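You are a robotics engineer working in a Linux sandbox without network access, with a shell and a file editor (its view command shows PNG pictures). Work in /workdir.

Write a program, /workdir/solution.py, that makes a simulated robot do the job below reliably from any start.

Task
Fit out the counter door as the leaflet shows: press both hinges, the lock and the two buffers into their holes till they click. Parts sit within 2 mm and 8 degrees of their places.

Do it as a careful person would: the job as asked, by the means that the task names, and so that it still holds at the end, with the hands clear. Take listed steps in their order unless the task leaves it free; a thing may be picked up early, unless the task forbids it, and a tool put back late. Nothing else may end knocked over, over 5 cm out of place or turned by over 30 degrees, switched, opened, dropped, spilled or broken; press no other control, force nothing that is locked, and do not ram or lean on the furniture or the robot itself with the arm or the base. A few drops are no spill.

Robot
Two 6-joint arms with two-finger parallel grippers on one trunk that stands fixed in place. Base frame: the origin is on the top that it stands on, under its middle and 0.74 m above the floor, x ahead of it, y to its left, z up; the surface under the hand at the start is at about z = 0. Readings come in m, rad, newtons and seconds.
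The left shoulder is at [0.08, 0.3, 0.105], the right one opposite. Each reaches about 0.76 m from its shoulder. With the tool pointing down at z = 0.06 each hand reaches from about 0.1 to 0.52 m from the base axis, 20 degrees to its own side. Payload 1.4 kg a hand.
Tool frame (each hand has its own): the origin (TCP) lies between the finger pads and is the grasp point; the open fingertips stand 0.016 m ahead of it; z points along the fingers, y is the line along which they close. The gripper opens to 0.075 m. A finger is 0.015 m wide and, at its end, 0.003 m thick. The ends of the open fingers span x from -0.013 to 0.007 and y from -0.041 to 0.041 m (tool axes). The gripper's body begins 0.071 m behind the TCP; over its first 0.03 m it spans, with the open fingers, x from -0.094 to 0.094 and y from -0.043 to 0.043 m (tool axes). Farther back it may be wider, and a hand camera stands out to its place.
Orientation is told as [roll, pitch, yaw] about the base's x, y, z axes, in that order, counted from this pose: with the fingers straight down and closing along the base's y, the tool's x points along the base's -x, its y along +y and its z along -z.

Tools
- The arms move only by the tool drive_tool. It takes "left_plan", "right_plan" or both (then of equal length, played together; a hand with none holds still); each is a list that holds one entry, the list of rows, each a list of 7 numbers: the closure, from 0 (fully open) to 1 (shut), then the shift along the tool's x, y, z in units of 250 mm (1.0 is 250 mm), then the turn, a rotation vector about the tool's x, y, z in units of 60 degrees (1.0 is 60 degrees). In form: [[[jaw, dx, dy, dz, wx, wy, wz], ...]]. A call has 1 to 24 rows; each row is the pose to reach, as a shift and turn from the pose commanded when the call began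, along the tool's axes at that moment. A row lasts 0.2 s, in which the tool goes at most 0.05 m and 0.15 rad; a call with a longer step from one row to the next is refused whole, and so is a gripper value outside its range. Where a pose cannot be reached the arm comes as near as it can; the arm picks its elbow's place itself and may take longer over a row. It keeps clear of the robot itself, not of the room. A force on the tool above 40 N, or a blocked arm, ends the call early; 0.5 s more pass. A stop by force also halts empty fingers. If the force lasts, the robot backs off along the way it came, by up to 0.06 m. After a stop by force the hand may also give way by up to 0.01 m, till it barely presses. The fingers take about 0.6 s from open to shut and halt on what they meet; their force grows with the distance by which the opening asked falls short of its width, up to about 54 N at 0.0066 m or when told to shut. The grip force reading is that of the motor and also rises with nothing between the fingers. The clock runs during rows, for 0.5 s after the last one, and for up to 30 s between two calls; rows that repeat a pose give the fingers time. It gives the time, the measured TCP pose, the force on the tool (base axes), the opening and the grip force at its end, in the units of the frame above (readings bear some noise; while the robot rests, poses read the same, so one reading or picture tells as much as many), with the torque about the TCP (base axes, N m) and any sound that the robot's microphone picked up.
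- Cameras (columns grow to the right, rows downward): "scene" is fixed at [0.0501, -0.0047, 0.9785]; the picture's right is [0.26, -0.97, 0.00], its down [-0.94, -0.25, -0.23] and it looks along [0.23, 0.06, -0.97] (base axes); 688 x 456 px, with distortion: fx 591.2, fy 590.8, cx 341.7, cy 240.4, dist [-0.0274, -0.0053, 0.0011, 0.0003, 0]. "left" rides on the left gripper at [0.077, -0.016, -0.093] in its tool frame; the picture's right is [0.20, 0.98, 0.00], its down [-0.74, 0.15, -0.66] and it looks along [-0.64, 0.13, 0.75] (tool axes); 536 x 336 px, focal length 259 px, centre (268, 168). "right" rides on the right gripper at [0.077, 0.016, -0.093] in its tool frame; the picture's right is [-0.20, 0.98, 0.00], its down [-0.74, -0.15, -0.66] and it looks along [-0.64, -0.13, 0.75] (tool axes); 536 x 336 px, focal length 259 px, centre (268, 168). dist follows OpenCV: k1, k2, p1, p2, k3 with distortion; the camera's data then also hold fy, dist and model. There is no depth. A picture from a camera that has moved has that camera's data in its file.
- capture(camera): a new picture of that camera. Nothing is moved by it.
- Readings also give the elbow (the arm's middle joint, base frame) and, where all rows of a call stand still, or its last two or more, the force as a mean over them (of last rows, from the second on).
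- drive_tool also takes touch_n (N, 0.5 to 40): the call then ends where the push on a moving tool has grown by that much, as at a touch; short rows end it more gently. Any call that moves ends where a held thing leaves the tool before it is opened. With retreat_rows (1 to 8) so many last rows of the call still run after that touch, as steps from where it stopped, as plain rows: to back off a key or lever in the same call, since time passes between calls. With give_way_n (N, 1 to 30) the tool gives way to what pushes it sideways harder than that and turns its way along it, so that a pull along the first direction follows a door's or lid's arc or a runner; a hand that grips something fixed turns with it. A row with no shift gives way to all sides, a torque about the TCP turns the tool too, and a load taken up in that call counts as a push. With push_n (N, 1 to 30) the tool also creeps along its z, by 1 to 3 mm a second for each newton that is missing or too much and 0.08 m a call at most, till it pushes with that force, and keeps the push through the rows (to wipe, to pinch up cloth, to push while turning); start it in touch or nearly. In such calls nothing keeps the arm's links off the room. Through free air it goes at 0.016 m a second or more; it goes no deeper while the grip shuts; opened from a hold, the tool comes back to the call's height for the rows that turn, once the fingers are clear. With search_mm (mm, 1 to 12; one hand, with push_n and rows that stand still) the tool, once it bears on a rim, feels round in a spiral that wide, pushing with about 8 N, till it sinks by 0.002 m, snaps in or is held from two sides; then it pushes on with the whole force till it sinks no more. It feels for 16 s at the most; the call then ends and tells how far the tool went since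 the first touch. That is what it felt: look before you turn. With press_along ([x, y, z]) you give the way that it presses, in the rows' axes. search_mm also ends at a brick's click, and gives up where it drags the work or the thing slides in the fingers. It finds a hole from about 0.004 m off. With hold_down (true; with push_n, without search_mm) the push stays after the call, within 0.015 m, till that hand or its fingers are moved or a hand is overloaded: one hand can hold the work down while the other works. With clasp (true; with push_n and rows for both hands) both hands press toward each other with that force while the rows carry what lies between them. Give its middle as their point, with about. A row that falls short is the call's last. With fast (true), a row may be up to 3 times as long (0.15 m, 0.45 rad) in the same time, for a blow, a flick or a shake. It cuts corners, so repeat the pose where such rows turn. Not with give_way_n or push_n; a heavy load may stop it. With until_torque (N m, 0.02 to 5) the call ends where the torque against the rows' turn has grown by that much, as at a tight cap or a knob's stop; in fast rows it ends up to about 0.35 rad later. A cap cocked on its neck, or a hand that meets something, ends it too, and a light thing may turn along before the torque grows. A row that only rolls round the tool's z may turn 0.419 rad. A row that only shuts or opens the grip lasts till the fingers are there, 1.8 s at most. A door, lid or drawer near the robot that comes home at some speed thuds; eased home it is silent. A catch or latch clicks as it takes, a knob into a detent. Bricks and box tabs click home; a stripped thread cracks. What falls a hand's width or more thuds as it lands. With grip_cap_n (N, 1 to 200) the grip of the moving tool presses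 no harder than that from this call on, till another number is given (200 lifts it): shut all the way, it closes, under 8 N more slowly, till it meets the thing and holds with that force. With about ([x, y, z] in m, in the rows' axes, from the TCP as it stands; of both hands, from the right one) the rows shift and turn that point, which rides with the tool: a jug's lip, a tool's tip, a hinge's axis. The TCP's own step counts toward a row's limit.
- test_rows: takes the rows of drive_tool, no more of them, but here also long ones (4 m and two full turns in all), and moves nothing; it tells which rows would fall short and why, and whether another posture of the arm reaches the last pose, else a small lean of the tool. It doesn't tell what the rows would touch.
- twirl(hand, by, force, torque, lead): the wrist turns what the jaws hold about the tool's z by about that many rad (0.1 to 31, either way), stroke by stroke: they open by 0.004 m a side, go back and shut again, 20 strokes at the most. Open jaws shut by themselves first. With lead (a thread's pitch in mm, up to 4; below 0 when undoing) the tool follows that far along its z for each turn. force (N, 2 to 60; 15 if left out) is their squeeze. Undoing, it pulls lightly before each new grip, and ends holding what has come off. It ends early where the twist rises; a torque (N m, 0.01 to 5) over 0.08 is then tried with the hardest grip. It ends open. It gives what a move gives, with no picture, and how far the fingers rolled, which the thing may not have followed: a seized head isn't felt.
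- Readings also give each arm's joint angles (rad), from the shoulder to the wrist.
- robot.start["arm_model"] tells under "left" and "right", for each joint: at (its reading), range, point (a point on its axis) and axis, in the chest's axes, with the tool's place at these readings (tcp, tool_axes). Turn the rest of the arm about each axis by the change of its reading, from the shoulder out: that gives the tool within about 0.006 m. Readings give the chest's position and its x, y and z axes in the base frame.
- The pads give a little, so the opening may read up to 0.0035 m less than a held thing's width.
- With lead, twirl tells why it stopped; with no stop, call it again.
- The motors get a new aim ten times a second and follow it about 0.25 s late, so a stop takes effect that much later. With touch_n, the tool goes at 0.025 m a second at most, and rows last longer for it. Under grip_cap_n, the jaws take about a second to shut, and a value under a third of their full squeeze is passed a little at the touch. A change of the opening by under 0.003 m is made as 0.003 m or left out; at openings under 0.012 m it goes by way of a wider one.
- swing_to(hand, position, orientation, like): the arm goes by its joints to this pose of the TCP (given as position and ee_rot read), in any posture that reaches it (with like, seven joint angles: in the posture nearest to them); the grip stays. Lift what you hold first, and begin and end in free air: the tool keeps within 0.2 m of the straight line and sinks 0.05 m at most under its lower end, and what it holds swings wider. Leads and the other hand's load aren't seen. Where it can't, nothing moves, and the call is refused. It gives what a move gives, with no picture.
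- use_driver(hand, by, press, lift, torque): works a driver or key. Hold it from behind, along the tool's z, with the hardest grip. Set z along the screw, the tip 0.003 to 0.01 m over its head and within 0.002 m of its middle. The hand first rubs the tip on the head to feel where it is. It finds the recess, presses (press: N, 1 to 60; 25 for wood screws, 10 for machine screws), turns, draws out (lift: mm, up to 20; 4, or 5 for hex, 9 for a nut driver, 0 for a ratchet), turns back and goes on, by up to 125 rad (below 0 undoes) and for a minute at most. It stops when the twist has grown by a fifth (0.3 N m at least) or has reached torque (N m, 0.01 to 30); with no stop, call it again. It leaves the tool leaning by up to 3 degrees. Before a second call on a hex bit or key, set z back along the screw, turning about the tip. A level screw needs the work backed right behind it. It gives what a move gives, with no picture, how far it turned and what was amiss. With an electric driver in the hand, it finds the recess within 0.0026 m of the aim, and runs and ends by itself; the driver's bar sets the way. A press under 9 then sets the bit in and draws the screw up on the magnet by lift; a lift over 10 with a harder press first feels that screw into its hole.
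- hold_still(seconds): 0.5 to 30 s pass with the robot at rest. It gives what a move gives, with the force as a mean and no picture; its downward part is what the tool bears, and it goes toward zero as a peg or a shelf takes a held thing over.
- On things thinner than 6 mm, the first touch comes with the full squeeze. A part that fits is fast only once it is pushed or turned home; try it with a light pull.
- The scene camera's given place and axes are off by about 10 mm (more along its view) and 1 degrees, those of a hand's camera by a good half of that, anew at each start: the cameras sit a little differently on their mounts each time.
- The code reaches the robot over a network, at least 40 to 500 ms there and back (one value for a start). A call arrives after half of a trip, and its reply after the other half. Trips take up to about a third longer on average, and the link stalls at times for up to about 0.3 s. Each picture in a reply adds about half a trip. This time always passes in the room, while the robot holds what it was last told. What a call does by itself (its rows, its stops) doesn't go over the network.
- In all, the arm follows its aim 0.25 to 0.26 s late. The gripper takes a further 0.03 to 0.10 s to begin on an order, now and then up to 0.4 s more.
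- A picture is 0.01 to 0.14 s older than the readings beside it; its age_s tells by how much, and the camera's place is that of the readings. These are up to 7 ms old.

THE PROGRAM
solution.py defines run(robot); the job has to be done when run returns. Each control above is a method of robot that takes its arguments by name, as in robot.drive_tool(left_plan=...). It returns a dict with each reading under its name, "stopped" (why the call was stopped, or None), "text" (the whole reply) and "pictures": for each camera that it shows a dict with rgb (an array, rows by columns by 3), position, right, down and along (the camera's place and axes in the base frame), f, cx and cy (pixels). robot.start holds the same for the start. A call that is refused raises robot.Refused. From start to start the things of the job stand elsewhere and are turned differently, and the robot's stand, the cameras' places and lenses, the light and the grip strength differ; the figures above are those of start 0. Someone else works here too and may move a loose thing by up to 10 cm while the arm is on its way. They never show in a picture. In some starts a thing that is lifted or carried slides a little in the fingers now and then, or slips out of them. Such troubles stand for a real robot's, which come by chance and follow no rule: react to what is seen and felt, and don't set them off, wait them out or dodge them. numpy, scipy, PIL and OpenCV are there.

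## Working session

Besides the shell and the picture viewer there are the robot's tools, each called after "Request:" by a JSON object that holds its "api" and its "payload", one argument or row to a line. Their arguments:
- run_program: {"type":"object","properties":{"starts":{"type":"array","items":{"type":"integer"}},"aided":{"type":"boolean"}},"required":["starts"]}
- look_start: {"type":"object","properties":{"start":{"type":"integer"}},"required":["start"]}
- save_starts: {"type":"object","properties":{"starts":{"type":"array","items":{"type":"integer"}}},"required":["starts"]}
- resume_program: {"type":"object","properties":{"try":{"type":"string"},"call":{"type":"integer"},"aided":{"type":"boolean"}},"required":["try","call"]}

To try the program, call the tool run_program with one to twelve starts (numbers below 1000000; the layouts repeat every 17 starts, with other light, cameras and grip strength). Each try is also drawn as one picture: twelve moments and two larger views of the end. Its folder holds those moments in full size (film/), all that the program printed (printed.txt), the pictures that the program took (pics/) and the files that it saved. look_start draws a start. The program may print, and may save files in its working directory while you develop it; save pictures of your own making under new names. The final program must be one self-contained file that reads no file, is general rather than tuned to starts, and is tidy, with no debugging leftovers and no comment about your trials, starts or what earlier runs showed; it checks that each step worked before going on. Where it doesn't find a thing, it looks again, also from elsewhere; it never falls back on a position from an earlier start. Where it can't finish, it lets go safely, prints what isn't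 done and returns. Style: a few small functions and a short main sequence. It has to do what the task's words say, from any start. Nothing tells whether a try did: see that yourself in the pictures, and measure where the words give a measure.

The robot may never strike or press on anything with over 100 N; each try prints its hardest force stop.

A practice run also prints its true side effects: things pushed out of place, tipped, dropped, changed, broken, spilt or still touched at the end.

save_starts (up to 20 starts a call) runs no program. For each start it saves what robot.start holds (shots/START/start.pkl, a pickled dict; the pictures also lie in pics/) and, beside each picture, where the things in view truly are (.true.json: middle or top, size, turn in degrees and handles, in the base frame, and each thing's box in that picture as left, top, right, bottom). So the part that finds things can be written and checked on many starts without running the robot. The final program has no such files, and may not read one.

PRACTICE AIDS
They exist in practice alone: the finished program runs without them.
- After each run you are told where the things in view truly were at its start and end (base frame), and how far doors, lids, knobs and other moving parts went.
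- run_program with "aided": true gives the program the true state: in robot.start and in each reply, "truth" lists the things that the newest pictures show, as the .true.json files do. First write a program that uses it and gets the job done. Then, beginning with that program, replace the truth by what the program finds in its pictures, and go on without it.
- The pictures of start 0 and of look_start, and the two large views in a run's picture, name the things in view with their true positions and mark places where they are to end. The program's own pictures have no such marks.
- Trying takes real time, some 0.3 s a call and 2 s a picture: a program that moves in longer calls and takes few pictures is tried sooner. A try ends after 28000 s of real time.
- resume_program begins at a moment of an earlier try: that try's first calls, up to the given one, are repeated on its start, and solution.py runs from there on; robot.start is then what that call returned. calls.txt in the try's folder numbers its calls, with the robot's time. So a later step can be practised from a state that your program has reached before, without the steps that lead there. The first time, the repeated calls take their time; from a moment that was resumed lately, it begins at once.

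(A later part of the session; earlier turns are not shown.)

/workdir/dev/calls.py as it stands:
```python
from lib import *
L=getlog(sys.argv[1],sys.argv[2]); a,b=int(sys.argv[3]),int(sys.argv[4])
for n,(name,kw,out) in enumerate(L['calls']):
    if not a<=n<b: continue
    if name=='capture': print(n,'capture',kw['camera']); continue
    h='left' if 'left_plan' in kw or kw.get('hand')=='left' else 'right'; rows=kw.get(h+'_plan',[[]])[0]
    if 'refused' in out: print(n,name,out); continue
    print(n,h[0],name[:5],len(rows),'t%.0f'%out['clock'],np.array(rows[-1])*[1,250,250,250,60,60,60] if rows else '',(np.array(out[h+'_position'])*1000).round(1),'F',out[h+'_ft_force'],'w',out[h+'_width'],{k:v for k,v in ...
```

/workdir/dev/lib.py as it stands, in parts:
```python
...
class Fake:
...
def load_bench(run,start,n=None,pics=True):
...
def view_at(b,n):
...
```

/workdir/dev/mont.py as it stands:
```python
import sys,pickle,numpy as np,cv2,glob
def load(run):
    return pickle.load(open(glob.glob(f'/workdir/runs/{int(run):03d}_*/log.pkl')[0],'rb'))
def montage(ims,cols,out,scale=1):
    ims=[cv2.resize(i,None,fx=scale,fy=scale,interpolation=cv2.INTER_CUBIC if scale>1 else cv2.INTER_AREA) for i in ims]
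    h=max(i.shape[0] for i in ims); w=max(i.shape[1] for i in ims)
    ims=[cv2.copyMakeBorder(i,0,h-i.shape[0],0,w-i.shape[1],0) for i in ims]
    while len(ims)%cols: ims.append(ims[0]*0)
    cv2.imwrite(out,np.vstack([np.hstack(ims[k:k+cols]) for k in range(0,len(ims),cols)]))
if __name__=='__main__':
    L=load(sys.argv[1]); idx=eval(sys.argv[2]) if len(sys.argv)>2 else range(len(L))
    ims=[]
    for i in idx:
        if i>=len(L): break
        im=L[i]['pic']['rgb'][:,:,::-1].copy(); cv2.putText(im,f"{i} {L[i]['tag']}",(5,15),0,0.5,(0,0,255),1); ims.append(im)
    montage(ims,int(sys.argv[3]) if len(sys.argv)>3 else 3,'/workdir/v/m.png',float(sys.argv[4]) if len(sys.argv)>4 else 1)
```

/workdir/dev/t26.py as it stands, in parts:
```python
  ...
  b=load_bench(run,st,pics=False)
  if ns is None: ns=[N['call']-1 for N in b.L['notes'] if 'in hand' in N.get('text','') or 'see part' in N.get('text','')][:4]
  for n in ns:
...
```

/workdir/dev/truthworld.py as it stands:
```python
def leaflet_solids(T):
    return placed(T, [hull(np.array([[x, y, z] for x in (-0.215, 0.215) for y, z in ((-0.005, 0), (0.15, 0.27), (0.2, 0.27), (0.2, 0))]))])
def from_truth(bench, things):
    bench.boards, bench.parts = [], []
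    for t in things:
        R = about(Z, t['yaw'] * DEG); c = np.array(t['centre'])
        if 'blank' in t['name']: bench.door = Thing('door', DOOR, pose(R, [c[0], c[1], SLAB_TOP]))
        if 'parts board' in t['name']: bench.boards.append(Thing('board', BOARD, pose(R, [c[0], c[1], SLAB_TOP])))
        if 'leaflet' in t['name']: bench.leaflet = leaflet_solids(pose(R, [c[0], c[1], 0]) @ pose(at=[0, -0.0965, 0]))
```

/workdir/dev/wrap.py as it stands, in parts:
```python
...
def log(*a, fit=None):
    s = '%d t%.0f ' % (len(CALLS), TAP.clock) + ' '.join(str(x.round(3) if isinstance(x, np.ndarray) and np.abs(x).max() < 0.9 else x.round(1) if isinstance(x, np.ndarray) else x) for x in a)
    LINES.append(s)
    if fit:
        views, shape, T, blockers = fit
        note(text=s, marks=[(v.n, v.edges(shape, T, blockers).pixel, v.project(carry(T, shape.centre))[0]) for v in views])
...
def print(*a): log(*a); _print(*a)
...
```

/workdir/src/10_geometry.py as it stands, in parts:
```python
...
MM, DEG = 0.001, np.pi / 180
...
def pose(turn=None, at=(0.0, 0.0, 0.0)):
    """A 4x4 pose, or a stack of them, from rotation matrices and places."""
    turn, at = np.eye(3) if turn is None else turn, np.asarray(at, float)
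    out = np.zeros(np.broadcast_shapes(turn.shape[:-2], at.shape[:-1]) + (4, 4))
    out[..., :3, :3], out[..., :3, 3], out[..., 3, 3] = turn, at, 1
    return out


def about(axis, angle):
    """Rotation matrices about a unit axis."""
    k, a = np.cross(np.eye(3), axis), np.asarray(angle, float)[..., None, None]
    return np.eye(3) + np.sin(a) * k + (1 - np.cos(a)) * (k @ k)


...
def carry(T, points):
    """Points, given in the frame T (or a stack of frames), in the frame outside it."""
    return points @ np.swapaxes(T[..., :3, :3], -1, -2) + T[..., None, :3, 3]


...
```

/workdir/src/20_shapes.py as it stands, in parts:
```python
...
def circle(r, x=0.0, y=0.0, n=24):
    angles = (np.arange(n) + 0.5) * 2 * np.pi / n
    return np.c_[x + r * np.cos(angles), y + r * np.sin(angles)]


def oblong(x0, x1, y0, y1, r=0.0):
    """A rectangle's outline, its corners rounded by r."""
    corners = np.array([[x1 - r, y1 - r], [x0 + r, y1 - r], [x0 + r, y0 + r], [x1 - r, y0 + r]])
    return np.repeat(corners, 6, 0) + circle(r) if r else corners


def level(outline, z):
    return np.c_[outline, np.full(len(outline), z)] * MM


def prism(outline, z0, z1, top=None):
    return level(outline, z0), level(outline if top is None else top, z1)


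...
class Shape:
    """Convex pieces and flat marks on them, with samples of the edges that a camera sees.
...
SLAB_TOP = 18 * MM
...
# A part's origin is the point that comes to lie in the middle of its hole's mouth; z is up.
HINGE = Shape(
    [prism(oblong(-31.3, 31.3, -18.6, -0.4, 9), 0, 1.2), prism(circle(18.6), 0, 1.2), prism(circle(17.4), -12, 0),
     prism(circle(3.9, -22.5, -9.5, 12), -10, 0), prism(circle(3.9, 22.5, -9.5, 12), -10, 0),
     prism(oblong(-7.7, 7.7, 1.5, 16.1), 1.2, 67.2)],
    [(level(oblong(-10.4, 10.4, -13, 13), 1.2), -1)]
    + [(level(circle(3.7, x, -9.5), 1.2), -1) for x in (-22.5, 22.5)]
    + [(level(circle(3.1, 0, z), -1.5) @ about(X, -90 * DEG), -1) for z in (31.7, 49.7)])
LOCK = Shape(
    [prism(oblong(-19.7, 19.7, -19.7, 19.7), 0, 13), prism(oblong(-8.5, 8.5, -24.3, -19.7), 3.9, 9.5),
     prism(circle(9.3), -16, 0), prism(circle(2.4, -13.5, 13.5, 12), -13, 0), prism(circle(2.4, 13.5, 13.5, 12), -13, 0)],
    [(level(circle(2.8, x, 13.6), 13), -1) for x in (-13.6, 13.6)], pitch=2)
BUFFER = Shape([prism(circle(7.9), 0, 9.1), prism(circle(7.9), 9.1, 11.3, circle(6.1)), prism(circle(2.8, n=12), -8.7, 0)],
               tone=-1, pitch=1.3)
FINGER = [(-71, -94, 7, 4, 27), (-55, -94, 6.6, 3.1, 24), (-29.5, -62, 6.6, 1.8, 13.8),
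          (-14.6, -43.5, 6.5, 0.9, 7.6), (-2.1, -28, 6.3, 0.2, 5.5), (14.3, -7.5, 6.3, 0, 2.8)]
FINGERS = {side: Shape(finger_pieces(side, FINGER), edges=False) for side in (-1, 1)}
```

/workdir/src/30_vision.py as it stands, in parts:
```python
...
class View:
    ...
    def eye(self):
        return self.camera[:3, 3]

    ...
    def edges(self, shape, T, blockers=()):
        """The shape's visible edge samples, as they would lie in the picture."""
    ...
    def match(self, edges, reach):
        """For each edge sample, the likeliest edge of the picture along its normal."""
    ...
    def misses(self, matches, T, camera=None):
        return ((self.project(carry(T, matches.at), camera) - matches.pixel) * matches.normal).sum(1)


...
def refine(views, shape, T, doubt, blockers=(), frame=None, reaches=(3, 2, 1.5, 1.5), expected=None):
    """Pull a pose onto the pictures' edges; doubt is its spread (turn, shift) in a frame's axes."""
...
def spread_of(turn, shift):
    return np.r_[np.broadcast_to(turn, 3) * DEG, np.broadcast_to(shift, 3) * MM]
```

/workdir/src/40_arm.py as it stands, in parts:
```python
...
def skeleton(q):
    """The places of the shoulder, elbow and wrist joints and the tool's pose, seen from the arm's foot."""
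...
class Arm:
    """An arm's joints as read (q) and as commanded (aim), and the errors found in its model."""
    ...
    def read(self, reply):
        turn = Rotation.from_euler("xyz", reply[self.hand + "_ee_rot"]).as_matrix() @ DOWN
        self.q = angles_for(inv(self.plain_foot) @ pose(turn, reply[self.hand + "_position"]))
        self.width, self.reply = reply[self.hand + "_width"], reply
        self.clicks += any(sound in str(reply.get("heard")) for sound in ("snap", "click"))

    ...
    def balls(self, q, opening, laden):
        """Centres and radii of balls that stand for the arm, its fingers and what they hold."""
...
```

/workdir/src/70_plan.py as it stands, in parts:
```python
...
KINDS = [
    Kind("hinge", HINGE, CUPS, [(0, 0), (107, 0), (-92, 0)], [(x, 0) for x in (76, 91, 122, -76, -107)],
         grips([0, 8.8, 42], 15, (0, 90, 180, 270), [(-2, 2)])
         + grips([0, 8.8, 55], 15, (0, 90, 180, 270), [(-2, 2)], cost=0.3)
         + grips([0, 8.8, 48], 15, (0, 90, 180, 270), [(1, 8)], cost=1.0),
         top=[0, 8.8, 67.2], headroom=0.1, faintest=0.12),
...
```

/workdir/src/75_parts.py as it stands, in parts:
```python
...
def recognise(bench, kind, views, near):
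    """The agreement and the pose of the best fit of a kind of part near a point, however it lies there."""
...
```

View /workdir/v/m.png

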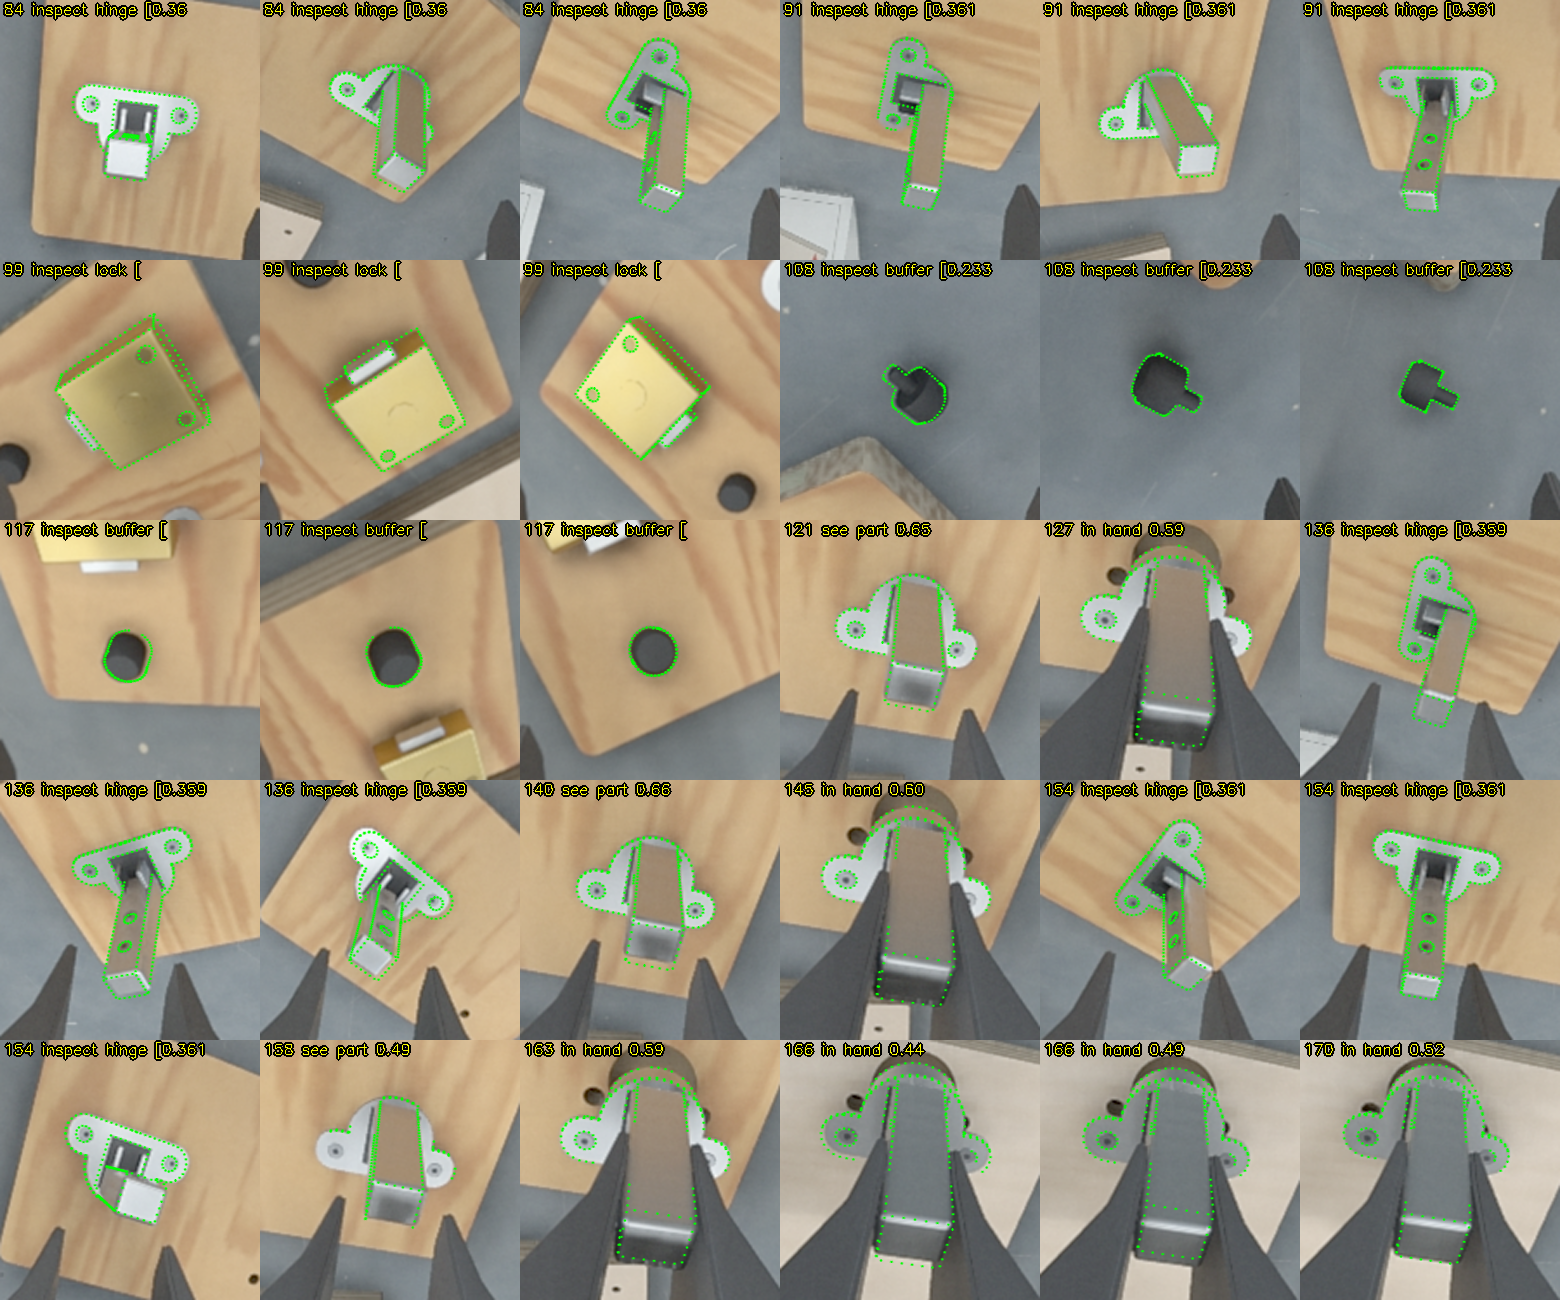

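```bash
cd /workdir/dev; for r in "927 930" "1119 1122" "1262 1265"; do python calls.py 17 0 $r | cut -c1-210; done; python - <<'E'
import pickle
L=pickle.load(open('/workdir/runs/017_start0/log.pkl','rb'))
for n in (1186,1187,1188,1229):
  print(n,[l for l in L['calls'][n][2].get('text','').split('\n') if not l.startswith(('left_','right_','chest'))],L['calls'][n][2].get('stopped'))
E
cat > t28.py <<'E'
from lib import *
def make_buffer(p): return Shape([prism(circle(p[0]),0,p[2],circle(p[1])),prism(circle(p[3],n=12),-p[4],0)],tone=-1,pitch=1.3)
G=[]
for st in (0,7):
  b=load_bench(17,st,pics=False)
  for N in b.L['notes']:
    if 'inspect buffer' in N.get('text','') and float(N['text'].split('tilt')[1].split()[1])>.7 and len(G)<(9 if st==0 else 11):
        V=[view_at(b,n) for n,_,_ in N['marks']]; c=np.array(N['text'].split('[')[1].split(']')[0].split(),float); b.parts=[]
        G.append([V,recognise(b,KINDS[2],V,c)[1]])
def score(p):
    S=make_buffer(p); tot=[]
    for V,T in G:
        for v in V:
            U=refine([v],S,T,spread_of(3,[2,2,.3]),reaches=(2,1.5)); e=v.edges(S,U); m=v.match(e,1.5); tot.append((np.minimum(v.misses(m,U)**2,1)*m.weight+1-m.weight).mean())
    return np.mean(tot)
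p=np.array([7.9,6.9,11.2,2.8,8.7]); print(score(p))
for it in range(2):
  for k in range(5):
    c=[(score(p+d*np.eye(5)[k]),d) for d in (-.4,-.2,0,.2,.4)]; p=p+min(c)[1]*np.eye(5)[k]; print(k,p,np.array(c)[:,0].round(3).tolist())
make_buffer=lambda p:BUFFER; print('old',score(p))
E
python t28.py
```

```text
927 r drive 22 t2500 [   0.6   421.12  309.31  -70.26 -103.19   10.66  -48.47] [180.3  -7.4  71.2] F [0.7, 0.7, 1.5] w 0.0298  
928 capture right
929 r drive 10 t2503 [ 0.6  23.25 -6.06 11.59  0.98  0.01  0.62] [182.8  -6.9  45.7] F [-0.2, -0.2, 1.3] w 0.0298 {'touch_n': 8} 
1119 l drive 7 t3017 [0.6  0.53 0.73 2.69 1.89 1.1  6.13] [227.5  12.7  63.4] F [-1.5, 2.4, -1.6] w 0.0285  
1120 capture left
1121 l drive 11 t3020 [ 0.6  16.39  8.65 29.08 -2.02  1.16 -1.01] [228.9  12.2  37.9] F [-0.5, -0.2, 0.9] w 0.0285 {'touch_n': 8} 
1262 l drive 6 t3386 [  0.6  -11.79  -3.6    8.86   1.34   0.49   3.13] [ 148.5 -102.5   67.4] F [-0.2, 3.2, -0.5] w 0.0285  
1263 capture left
1264 l drive 11 t3390 [ 0.6   7.5  11.59  4.07 -4.71  0.56 -0.72] [ 154.8 -109.7   55. ] F [0.2, -3.5, 0.7] w 0.0285 {'touch_n': 8} 
1186 ['clock: 3199.3', "right hand out of reach, approached as far as the arm can: row 4 (row 4: the arm would meet the robot's body; short by 0.007 m and 0.035 rad)", "right joints allow a turn about the tool's z of: [1.92, 0.0]"] None
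1187 ['clock: 3200.2'] None
1188 ['clock: 3201.6', "right hand out of reach, approached as far as the arm can: row 4 (row 4: the arm would meet the robot's body; short by 0.01 m and 0.035 rad)", "right joints allow a turn about the tool's z of: [1.92, 0.0]"] None
1229 ['clock: 3314.7', "right hand out of reach, approached as far as the arm can: row 1 (row 1: the arm would meet the robot's body; short by 0.003 m and 0.052 rad)", "right joints allow a turn about the tool's z of: [1.745, 0.0]"] NoneTraceback (most recent call last):
  File "/workdir/dev/t28.py", line 16, in <module>
    p=np.array([7.9,6.9,11.2,2.8,8.7]); print(score(p))
                                              ~~~~~^^^
  File "/workdir/dev/t28.py", line 14, in score
    U=refine([v],S,T,spread_of(3,[2,2,.3]),reaches=(2,1.5)); e=v.edges(S,U); m=v.match(e,1.5); tot.append((np.minimum(v.misses(m,U)**2,1)*m.weight+1-m.weight).mean())
                                                                               ~~~~~~~^^^^^^^
  File "/workdir/src/30_vision.py", line 82, in match
    line = sum(cv2.remap(image, grid + k * along, None, cv2.INTER_CUBIC, borderMode=cv2.BORDER_REPLICATE)
           ~~~^^^^^^^^^^^^^^^^^^^^^^^^^^^^^^^^^^^^^^^^^^^^^^^^^^^^^^^^^^^^^^^^^^^^^^^^^^^^^^^^^^^^^^^^^^^
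               for k in (-1, 0, 1)) / 3
               ^^^^^^^^^^^^^^^^^^^^
  File "/workdir/src/30_vision.py", line 82, in <genexpr>
    line = sum(cv2.remap(image, grid + k * along, None, cv2.INTER_CUBIC, borderMode=cv2.BORDER_REPLICATE)
               ~~~~~~~~~^^^^^^^^^^^^^^^^^^^^^^^^^^^^^^^^^^^^^^^^^^^^^^^^^^^^^^^^^^^^^^^^^^^^^^^^^^^^^^^^^
cv2.error: OpenCV(4.12.0) /io/opencv/modules/imgproc/src/imgwarp.cpp:1703: error: (-215:Assertion failed) !_map1.empty() in function 'remap'
```

```bash
cd /workdir/dev; sed -i 's/e=v.edges(S,U); m=v.match/e=v.edges(S,U)\n            if len(e.at)<20: continue\n            m=v.match/' t28.py; python t28.py; cat > t29.py <<'E'
from lib import *
def make(p):
    r=oblong(-p[0],p[0],p[1],p[2])
    return Shape(
    [prism(oblong(-31.3, 31.3, -18.6, -0.4, 9), 0, p[4]), prism(circle(p[5]), 0, p[4]), prism(circle(17.4), -12, 0),
     prism(circle(3.9, -22.5, -9.5, 12), -10, 0), prism(circle(3.9, 22.5, -9.5, 12), -10, 0),
     prism(r, p[4], p[3], oblong(-p[0],p[0],p[6],p[7]))],
    [(level(oblong(-10.4, 10.4, -13, 13), p[4]), -1)]
    + [(level(circle(3.7, x, -9.5), p[4]), -1) for x in (-22.5, 22.5)]
    + [(level(circle(3.1, 0, z), -1.5) @ about(X, -90 * DEG), -1) for z in (31.7, 49.7)])
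G=[]
for st in (0,7):
  b=load_bench(17,st,pics=False)
  for N in b.L['notes']:
    t=N.get('text','')
    if 'inspect hinge' in t and N['call']<(190 if st==0 else 160):
        V=[view_at(b,n) for n,_,_ in N['marks']]; T=[p for p in b.parts if p.name=='hinge'][0].pose; T=pose(about(Z,np.arctan2(T[1,0],T[0,0])),[*T[:2,3],SLAB_TOP]); G+=[(v,refine([v],HINGE,T,spread_of([.2,.2,3],[4,4,.5]),reaches=(6,4,2,1.5))) for v in V]
    if ('see part' in t) and N['call']<(195 if st==0 else 160):
        v=view_at(b,N['marks'][0][0]); G+=[(v,refine([v],HINGE,T,spread_of([.2,.2,3],[4,4,.5]),reaches=(6,4,2,1.5)))]*2
def score(p):
    S=make(p); tot=[]
    for v,T in G:
            U=refine([v],S,T,spread_of([.1,.1,2],[2,2,.3]),reaches=(1.5,)); e=v.edges(S,U)
            m=v.match(e,1.5); tot.append((np.minimum(v.misses(m,U)**2,1)*m.weight+1-m.weight).mean())
    return np.mean(tot)
p=np.array([7.7,1.5,16.1,67.2,1.2,18.6,1.5,16.1]); print(len(G),score(p))
for it in range(2):
  for k in range(8):
    c=[(score(p+d*np.eye(8)[k]),d) for d in (-.6,-.3,0,.3,.6)]; p=p+min(c)[1]*np.eye(8)[k]; print(k,p,np.array(c)[:,0].round(3).tolist())
E
python t29.py | tail -9
```

```text
0.40063300703939014
0 [ 7.9  6.9 11.2  2.8  8.7] [0.458, 0.417, 0.401, 0.402, 0.439]
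1 [ 7.9  6.5 11.2  2.8  8.7] [0.379, 0.39, 0.401, 0.392, 0.387]
2 [ 7.9  6.5 11.   2.8  8.7] [0.363, 0.359, 0.379, 0.427, 0.469]
3 [ 7.9  6.5 11.   2.6  8.7] [0.365, 0.344, 0.359, 0.405, 0.452]
4 [ 7.9  6.5 11.   2.6  8.3] [0.342, 0.343, 0.344, 0.354, 0.374]
0 [ 8.1  6.5 11.   2.6  8.3] [0.419, 0.37, 0.342, 0.333, 0.365]
1 [ 8.1  6.5 11.   2.6  8.3] [0.361, 0.345, 0.333, 0.341, 0.349]
2 [ 8.1  6.5 11.   2.6  8.3] [0.358, 0.335, 0.333, 0.364, 0.393]
3 [ 8.1  6.5 11.   2.6  8.3] [0.413, 0.366, 0.333, 0.335, 0.373]
4 [ 8.1  6.5 11.   2.6  8.5] [0.356, 0.344, 0.333, 0.328, 0.333]
old 0.2169843752773339
7 [ 8.3  0.9 15.8 66.6  1.8 18.6  1.2 16.1] [0.332, 0.327, 0.325, 0.327, 0.333]
0 [ 8.6  0.9 15.8 66.6  1.8 18.6  1.2 16.1] [0.328, 0.334, 0.325, 0.308, 0.318]
1 [ 8.6  1.2 15.8 66.6  1.8 18.6  1.2 16.1] [0.313, 0.311, 0.308, 0.305, 0.308]
2 [ 8.6  1.2 15.2 66.6  1.8 18.6  1.2 16.1] [0.303, 0.303, 0.305, 0.308, 0.31]
3 [ 8.6  1.2 15.2 66.6  1.8 18.6  1.2 16.1] [0.304, 0.305, 0.303, 0.304, 0.306]
4 [ 8.6  1.2 15.2 66.6  1.8 18.6  1.2 16.1] [0.304, 0.306, 0.303, 0.308, 0.327]
5 [ 8.6  1.2 15.2 66.6  1.8 18.6  1.2 16.1] [0.336, 0.312, 0.303, 0.313, 0.338]
6 [ 8.6  1.2 15.2 66.6  1.8 18.6  1.2 16.1] [0.308, 0.306, 0.303, 0.313, 0.313]
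7 [ 8.6  1.2 15.2 66.6  1.8 18.6  1.2 16.1] [0.309, 0.304, 0.303, 0.306, 0.311]
```

```bash
cd /workdir/dev; python - <<'E'
s=open('t29.py').read()
s=s.replace("r=oblong(-p[0],p[0],p[1],p[2])","r=oblong(-p[0],p[0],p[1],p[2],p[6])").replace("prism(r, p[4], p[3], oblong(-p[0],p[0],p[6],p[7]))","prism(r, p[4], p[3])").replace("(31.7, 49.7)","(p[7], p[7]+18)").replace("circle(3.1, 0, z), -1.5)","circle(3.1, 0, z), -p[1])")
s=s.replace("[7.7,1.5,16.1,67.2,1.2,18.6,1.5,16.1]","[8.7,1.,16.2,66.6,1.8,18.6,2,31.7]")
open('t29.py','w').write(s)
E
python t29.py | tail -9
```

```text
7 [ 9.   1.6 16.2 66.9  1.8 18.6  2.  32. ] [0.284, 0.282, 0.281, 0.281, 0.281]
0 [ 9.   1.6 16.2 66.9  1.8 18.6  2.  32. ] [0.335, 0.299, 0.281, 0.298, 0.34]
1 [ 9.   1.6 16.2 66.9  1.8 18.6  2.  32. ] [0.291, 0.283, 0.281, 0.287, 0.294]
2 [ 9.   1.6 16.2 66.9  1.8 18.6  2.  32. ] [0.287, 0.281, 0.281, 0.283, 0.29]
3 [ 9.   1.6 16.2 66.9  1.8 18.6  2.  32. ] [0.282, 0.281, 0.281, 0.283, 0.286]
4 [ 9.   1.6 16.2 66.9  1.8 18.6  2.  32. ] [0.283, 0.282, 0.281, 0.287, 0.309]
5 [ 9.   1.6 16.2 66.9  1.8 18.6  2.  32. ] [0.314, 0.29, 0.281, 0.289, 0.315]
6 [ 9.   1.6 16.2 66.9  1.8 18.6  2.  32. ] [0.284, 0.281, 0.281, 0.283, 0.286]
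7 [ 9.   1.6 16.2 66.9  1.8 18.6  2.  32. ] [0.282, 0.281, 0.281, 0.281, 0.284]
```

```bash
cd /workdir/dev; cat > t30.py <<'E'
from lib import *
R_=[]
def seg(P,A,B): t=np.clip((P-A)@(B-A)/norm(B-A)**2,0,1); return norm(P-A-t[:,None]*(B-A),axis=1)
for f in sorted(glob.glob('/workdir/runs/01[0-7]*/log.pkl')):
    L=pickle.load(open(f,'rb'))
    if not isinstance(L,dict): continue
    r=Fake(); r.start=L['start']; A={h:Arm(r,h) for h in ('left','right')}
    for n,(name,kw,out) in enumerate(L['calls']):
        if name!='drive_tool' or 'refused' in out: continue
        a=A['left' if 'left_plan' in kw else 'right']; a.read(out)
        if not np.isfinite(a.q).all(): continue
        J=carry(a.foot,skeleton(a.q)[0]); C,R=a.balls(a.q,0.02,False); C,R=C[7:24],R[7:24]
        d=seg(C,J[0],J[1])-R; e=seg(C,a.foot[:3,3]*[1,1,0],a.foot[:3,3])-R
        R_.append((min(d.min(),e.min()),d.min(),e.min(),d.argmin(),e.argmin(),"robot's body" in out['text'],f[-22:-8],n,a.q.round(2)))
last=None
for r in sorted(R_,key=lambda r:r[0])[:60]:
    if last is None or np.abs(last-r[-1]).max()>.1: print('%.3f %.3f %.3f'%r[:3],*r[3:])
    last=r[-1]
E
python t30.py
```

```text
0.035 0.035 0.096 14 14 False uns/010_start1 85 [-0.22 -0.37  2.25  1.35 -0.3   0.05]
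0.036 0.036 0.055 14 14 False uns/017_start0 1251 [ 1.29 -0.95  2.66  0.56  0.22  0.31]
0.042 0.042 0.120 14 14 False uns/017_start0 1155 [ 0.44 -0.46  2.21  1.47 -0.28  0.21]
0.042 0.042 0.057 14 14 False uns/017_start0 1215 [ 1.27 -0.78  2.68  0.52  0.19  0.31]
0.043 0.043 0.055 14 14 False uns/017_start0 1247 [ 1.29 -0.96  2.75  0.49  0.23  0.32]
0.044 0.044 0.060 14 14 False uns/017_start0 1180 [ 1.27 -0.77  2.66  0.53  0.19  0.32]
0.045 0.045 0.106 16 16 False uns/017_start7 265 [-0.39 -0.69  2.17  1.38 -0.12 -0.24]
0.046 0.046 0.055 14 14 True uns/017_start0 1248 [ 1.3  -0.96  2.76  0.47  0.24  0.32]
0.047 0.047 0.058 14 14 False uns/017_start0 1222 [ 1.26 -0.77  2.71  0.48  0.19  0.31]
0.047 0.047 0.057 14 14 True uns/017_start0 1238 [ 1.3  -0.95  2.75  0.47  0.24  0.32]
0.047 0.047 0.058 14 14 False uns/017_start0 1184 [ 1.27 -0.77  2.71  0.48  0.2   0.31]
0.047 0.047 0.058 14 14 True uns/017_start0 1240 [ 1.3  -0.96  2.75  0.47  0.24  0.32]
0.047 0.047 0.059 14 14 False uns/017_start0 1199 [ 1.27 -0.78  2.71  0.48  0.2   0.31]
0.047 0.047 0.058 14 14 True uns/017_start0 1231 [ 1.3  -0.9   2.74  0.47  0.24  0.32]
0.047 0.047 0.059 14 14 False uns/017_start0 1182 [ 1.27 -0.77  2.71  0.47  0.2   0.31]
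0.048 0.048 0.057 14 14 True uns/017_start0 1242 [ 1.3  -0.95  2.76  0.46  0.24  0.32]
0.048 0.048 0.058 14 14 True uns/017_start0 1204 [ 1.29 -0.83  2.73  0.47  0.21  0.32]
0.048 0.048 0.056 14 14 True uns/017_start0 1244 [ 1.31 -0.96  2.77  0.46  0.24  0.32]
0.048 0.048 0.060 14 14 False uns/017_start0 1200 [ 1.26 -0.77  2.71  0.47  0.2   0.31]
0.052 0.052 0.299 15 15 False uns/010_start7 1 [-3.11 -0.2   0.99  3.66 -0.03 -3.13]
0.052 0.052 0.299 15 15 False uns/014_start7 1 [ 3.13 -0.2   0.98  3.67  0.01 -3.14]
0.052 0.052 0.300 15 15 False ns/010_start21 3 [ 3.14 -0.19  0.98  3.66  0.    3.13]
0.052 0.052 0.299 15 15 False uns/010_start4 3 [-3.11 -0.2   0.99  3.67 -0.02  3.14]
0.052 0.052 0.299 15 15 False uns/013_start7 1 [ 3.12 -0.21  0.98  3.66  0.02 -3.14]
0.052 0.052 0.298 15 15 False uns/010_start2 1 [-3.09 -0.21  0.99  3.66 -0.03 -3.12]
0.052 0.052 0.300 15 15 False ns/010_start15 3 [-3.12 -0.2   0.98  3.67 -0.02  3.13]
0.052 0.052 0.300 15 15 False uns/010_start8 3 [ 3.14 -0.19  0.98  3.66  0.01 -3.14]
0.052 0.052 0.298 15 15 False ns/010_start12 1 [-3.13 -0.21  0.99  3.66  0.   -3.13]
0.052 0.052 0.300 15 15 False uns/014_start7 3 [-3.12 -0.21  0.98  3.67 -0.02  3.12]
0.052 0.052 0.300 15 15 False uns/010_start0 1 [ 3.06 -0.21  0.98  3.67  0.09  3.13]
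0.052 0.052 0.300 15 15 False uns/013_start7 3 [-3.11 -0.21  0.98  3.67 -0.02  3.12]
0.052 0.052 0.297 15 15 False uns/014_start0 3 [ 3.13 -0.22  1.    3.66 -0.01  3.13]
```

```bash
cd /workdir; python - <<'E'
import re
def sub(f,a,b,n=1):
    s=open(f).read(); assert a in s,(f,a); open(f,'w').write(s.replace(a,b) if n==0 else s.replace(a,b,n))
f='src/20_shapes.py'
s=open(f).read(); i=s.index('HINGE = Shape('); j=s.index('LOCK = Shape(')
s=s[:i]+'''HINGE = Shape(
    [prism(oblong(-31.3, 31.3, -18.6, -0.4, 9), 0, 1.8), prism(circle(18.6), 0, 1.8), prism(circle(17.4), -12, 0),
     prism(circle(3.9, -22.5, -9.5, 12), -10, 0), prism(circle(3.9, 22.5, -9.5, 12), -10, 0),
     prism(oblong(-9, 9, 1.6, 16.2, 2), 1.8, 66.9)],
    [(level(oblong(-10.4, 10.4, -13, 13), 1.8), -1)]
    + [(level(circle(3.7, x, -9.5), 1.8), -1) for x in (-22.5, 22.5)]
    + [(level(circle(3.1, 0, z), -1.6) @ about(X, -90 * DEG), -1) for z in (32, 50)])
'''+s[j:]
s=s.replace("(14.3, -7.5, 6.3, 0, 2.8)]","(13, -9.1, 6.3, 0, 3)]")
open(f,'w').write(s)
E
cd dev; cat > t31.py <<'E'
from lib import *
for S,coms in ((HINGE,[(0,2,8),(0,4,18),(0,1,2)]),(LOCK,[(0,0,3)]),(BUFFER,[(0,0,5),(0,0,3)])):
  for com in coms:
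    H=ConvexHull(S.corners); c=np.array(com)*MM; out=[]
    for e,t in zip(H.equations,H.simplices):
        p=c-(e[:3]@c+e[3])*e[:3]
        if (H.equations[:,:3]@p+H.equations[:,3]).max()<1e-7:
            up=-e[:3]; r=(round(np.arctan2(up[1],up[2])/DEG),round(-np.arcsin(up[0])/DEG),round(-(e[:3]@c+e[3])/MM))
            if r not in out: out.append(r)
    print(com,out[:40] if S is not BUFFER else sorted({round(np.arccos(np.cos(a*DEG)*np.cos(b*DEG))/DEG) for a,b,_ in out}))
E
python t31.py; python - <<'E'
import json,glob
for s in (11,12,15,3,9,1):
    t=json.load(open(glob.glob(f'/workdir/shots/{s}/pics/*scene*.true.json')[0]))
    t=t if isinstance(t,list) else t['things']
    for x in t:
        if 'hinge' in x['name'] and 'board' not in x['name'] or 'buffer' in x['name'] or 'brass' in x['name']: print(s,{k:v for k,v in x.items() if k not in('box',)})
E
```

```text
(0, 2, 8) [(-92, -45, 17), (-92, 45, 17), (107, 0, 18), (-91, -30, 17), (-92, 0, 16), (-91, -15, 16), (180, 0, 59), (-91, 15, 16), (-91, 30, 17), (0, 0, 20)]
(0, 4, 18) [(-92, -45, 15), (-92, 45, 15), (107, 0, 17), (-91, -30, 15), (-92, 0, 14), (-91, -15, 14), (180, 0, 49), (-91, 15, 14), (-91, 30, 15), (0, 0, 30)]
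(0, 1, 2) [(84, 0, 20), (-92, -45, 18), (-92, 45, 18), (107, 0, 19), (-91, -30, 18), (-92, 0, 17), (-91, -15, 17), (-91, 15, 17), (-91, 30, 18), (0, 0, 14)]
(0, 0, 3) [(15, -45, 20), (31, -27, 20), (31, 27, 20), (15, 45, 20), (-90, 0, 20), (180, 90, 20), (0, -90, 20), (180, 0, 10), (0, 73, 20), (-73, 0, 20), (0, -73, 20), (53, 0, 19), (0, 0, 19)]
(0, 0, 5) [0, 90, 129, 180]
(0, 0, 3) [0, 59, 60, 90, 129, 180]
11 {'name': 'concealed hinge', 'centre': [0.216, 0.286, 0.04], 'size': [0.062, 0.037, 0.08], 'yaw': -128.0, 'tilt': 0, 'foot_top_z': [0.0, 0.08]}
11 {'name': 'concealed hinge', 'centre': [0.361, -0.204, 0.046], 'size': [0.062, 0.037, 0.08], 'yaw': -180.0, 'tilt': 1, 'foot_top_z': [0.006, 0.086]}
11 {'name': 'brass cupboard lock', 'centre': [0.273, -0.181, 0.016], 'size': [0.04, 0.044, 0.03], 'yaw': 0.0, 'tilt': 0, 'foot_top_z': [0.002, 0.031]}
11 {'name': 'door buffer', 'centre': [0.213, 0.365, 0.008], 'size': [0.016, 0.016, 0.02], 'yaw': 68.0, 'tilt': 90, 'foot_top_z': [0.0, 0.016]}
11 {'name': 'door buffer', 'centre': [0.408, -0.28, 0.008], 'size': [0.016, 0.016, 0.02], 'yaw': 125.0, 'tilt': 90, 'foot_top_z': [0.0, 0.016]}
12 {'name': 'concealed hinge', 'centre': [0.637, 0.271, 0.01], 'size': [0.062, 0.037, 0.08], 'yaw': -168.0, 'tilt': 106, 'foot_top_z': [-0.018, 0.039]}
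12 {'name': 'concealed hinge', 'centre': [0.218, -0.192, 0.018], 'size': [0.062, 0.037, 0.08], 'yaw': -163.0, 'tilt': 91, 'foot_top_z': [-0.001, 0.037]}
12 {'name': 'brass cupboard lock', 'centre': [0.138, -0.076, 0.016], 'size': [0.04, 0.044, 0.03], 'yaw': -51.0, 'tilt': 0, 'foot_top_z': [0.002, 0.031]}
12 {'name': 'door buffer', 'centre': [0.562, 0.34, 0.01], 'size': [0.016, 0.016, 0.02], 'yaw': -19.0, 'tilt': 180, 'foot_top_z': [0.0, 0.021]}
12 {'name': 'door buffer', 'centre': [0.058, -0.078, 0.01], 'size': [0.016, 0.016, 0.02], 'yaw': 49.0, 'tilt': 180, 'foot_top_z': [0.0, 0.021]}
15 {'name': 'concealed hinge', 'centre': [0.379, 0.19, 0.046], 'size': [0.062, 0.037, 0.08], 'yaw': 30.0, 'tilt': 1, 'foot_top_z': [0.006, 0.086]}
15 {'name': 'concealed hinge', 'centre': [0.41, -0.375, 0.018], 'size': [0.062, 0.037, 0.08], 'yaw': -127.0, 'tilt': 91, 'foot_top_z': [-0.001, 0.037]}
15 {'name': 'door buffer', 'centre': [0.214, 0.17, 0.008], 'size': [0.016, 0.016, 0.02], 'yaw': 34.0, 'tilt': 90, 'foot_top_z': [0.0, 0.016]}
15 {'name': 'door buffer', 'centre': [0.295, -0.436, 0.008], 'size': [0.016, 0.016, 0.02], 'yaw': -141.0, 'tilt': 90, 'foot_top_z': [0.0, 0.016]}
3 {'name': 'concealed hinge', 'centre': [0.377, 0.253, 0.046], 'size': [0.062, 0.037, 0.08], 'yaw': 2.0, 'tilt': 1, 'foot_top_z': [0.006, 0.086]}
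3 {'name': 'concealed hinge', 'centre': [0.36, -0.255, 0.046], 'size': [0.062, 0.037, 0.08], 'yaw': -180.0, 'tilt': 1, 'foot_top_z': [0.006, 0.086]}
3 {'name': 'brass cupboard lock', 'centre': [0.272, -0.232, 0.016], 'size': [0.04, 0.044, 0.03], 'yaw': 0.0, 'tilt': 0, 'foot_top_z': [0.002, 0.031]}
3 {'name': 'door buffer', 'centre': [0.265, 0.319, 0.01], 'size': [0.016, 0.016, 0.02], 'yaw': 12.0, 'tilt': 180, 'foot_top_z': [0.0, 0.021]}
3 {'name': 'door buffer', 'centre': [0.326, -0.333, 0.008], 'size': [0.016, 0.016, 0.02], 'yaw': -106.0, 'tilt': 90, 'foot_top_z': [0.0, 0.016]}
9 {'name': 'concealed hinge', 'centre': [0.381, 0.216, 0.046], 'size': [0.062, 0.037, 0.08], 'yaw': 4.0, 'tilt': 1, 'foot_top_z': [0.006, 0.086]}
9 {'name': 'concealed hinge', 'centre': [0.379, -0.303, 0.046], 'size': [0.062, 0.037, 0.08], 'yaw': -173.0, 'tilt': 1, 'foot_top_z': [0.006, 0.086]}
9 {'name': 'brass cupboard lock', 'centre': [0.288, -0.291, 0.016], 'size': [0.04, 0.044, 0.03], 'yaw': 7.0, 'tilt': 0, 'foot_top_z': [0.002, 0.031]}
9 {'name': 'door buffer', 'centre': [0.424, -0.387, 0.011], 'size': [0.016, 0.016, 0.02], 'yaw': 57.0, 'tilt': 125, 'foot_top_z': [-0.004, 0.026]}
1 {'name': 'concealed hinge', 'centre': [0.555, 0.239, 0.046], 'size': [0.062, 0.037, 0.08], 'yaw': -44.0, 'tilt': 1, 'foot_top_z': [0.006, 0.086]}
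1 {'name': 'concealed hinge', 'centre': [0.18, -0.117, 0.046], 'size': [0.062, 0.037, 0.08], 'yaw': 135.0, 'tilt': 1, 'foot_top_z': [0.006, 0.086]}
1 {'name': 'brass cupboard lock', 'centre': [0.108, 0.011, 0.015], 'size': [0.04, 0.044, 0.03], 'yaw': 76.0, 'tilt': 4, 'foot_top_z': [-0.001, 0.032]}
1 {'name': 'door buffer', 'centre': [0.55, 0.351, 0.008], 'size': [0.016, 0.016, 0.02], 'yaw': -66.0, 'tilt': 90, 'foot_top_z': [0.0, 0.016]}
1 {'name': 'door buffer', 'centre': [0.179, -0.204, 0.008], 'size': [0.016, 0.016, 0.02], 'yaw': 101.0, 'tilt': 90, 'foot_top_z': [0.0, 0.016]}
```

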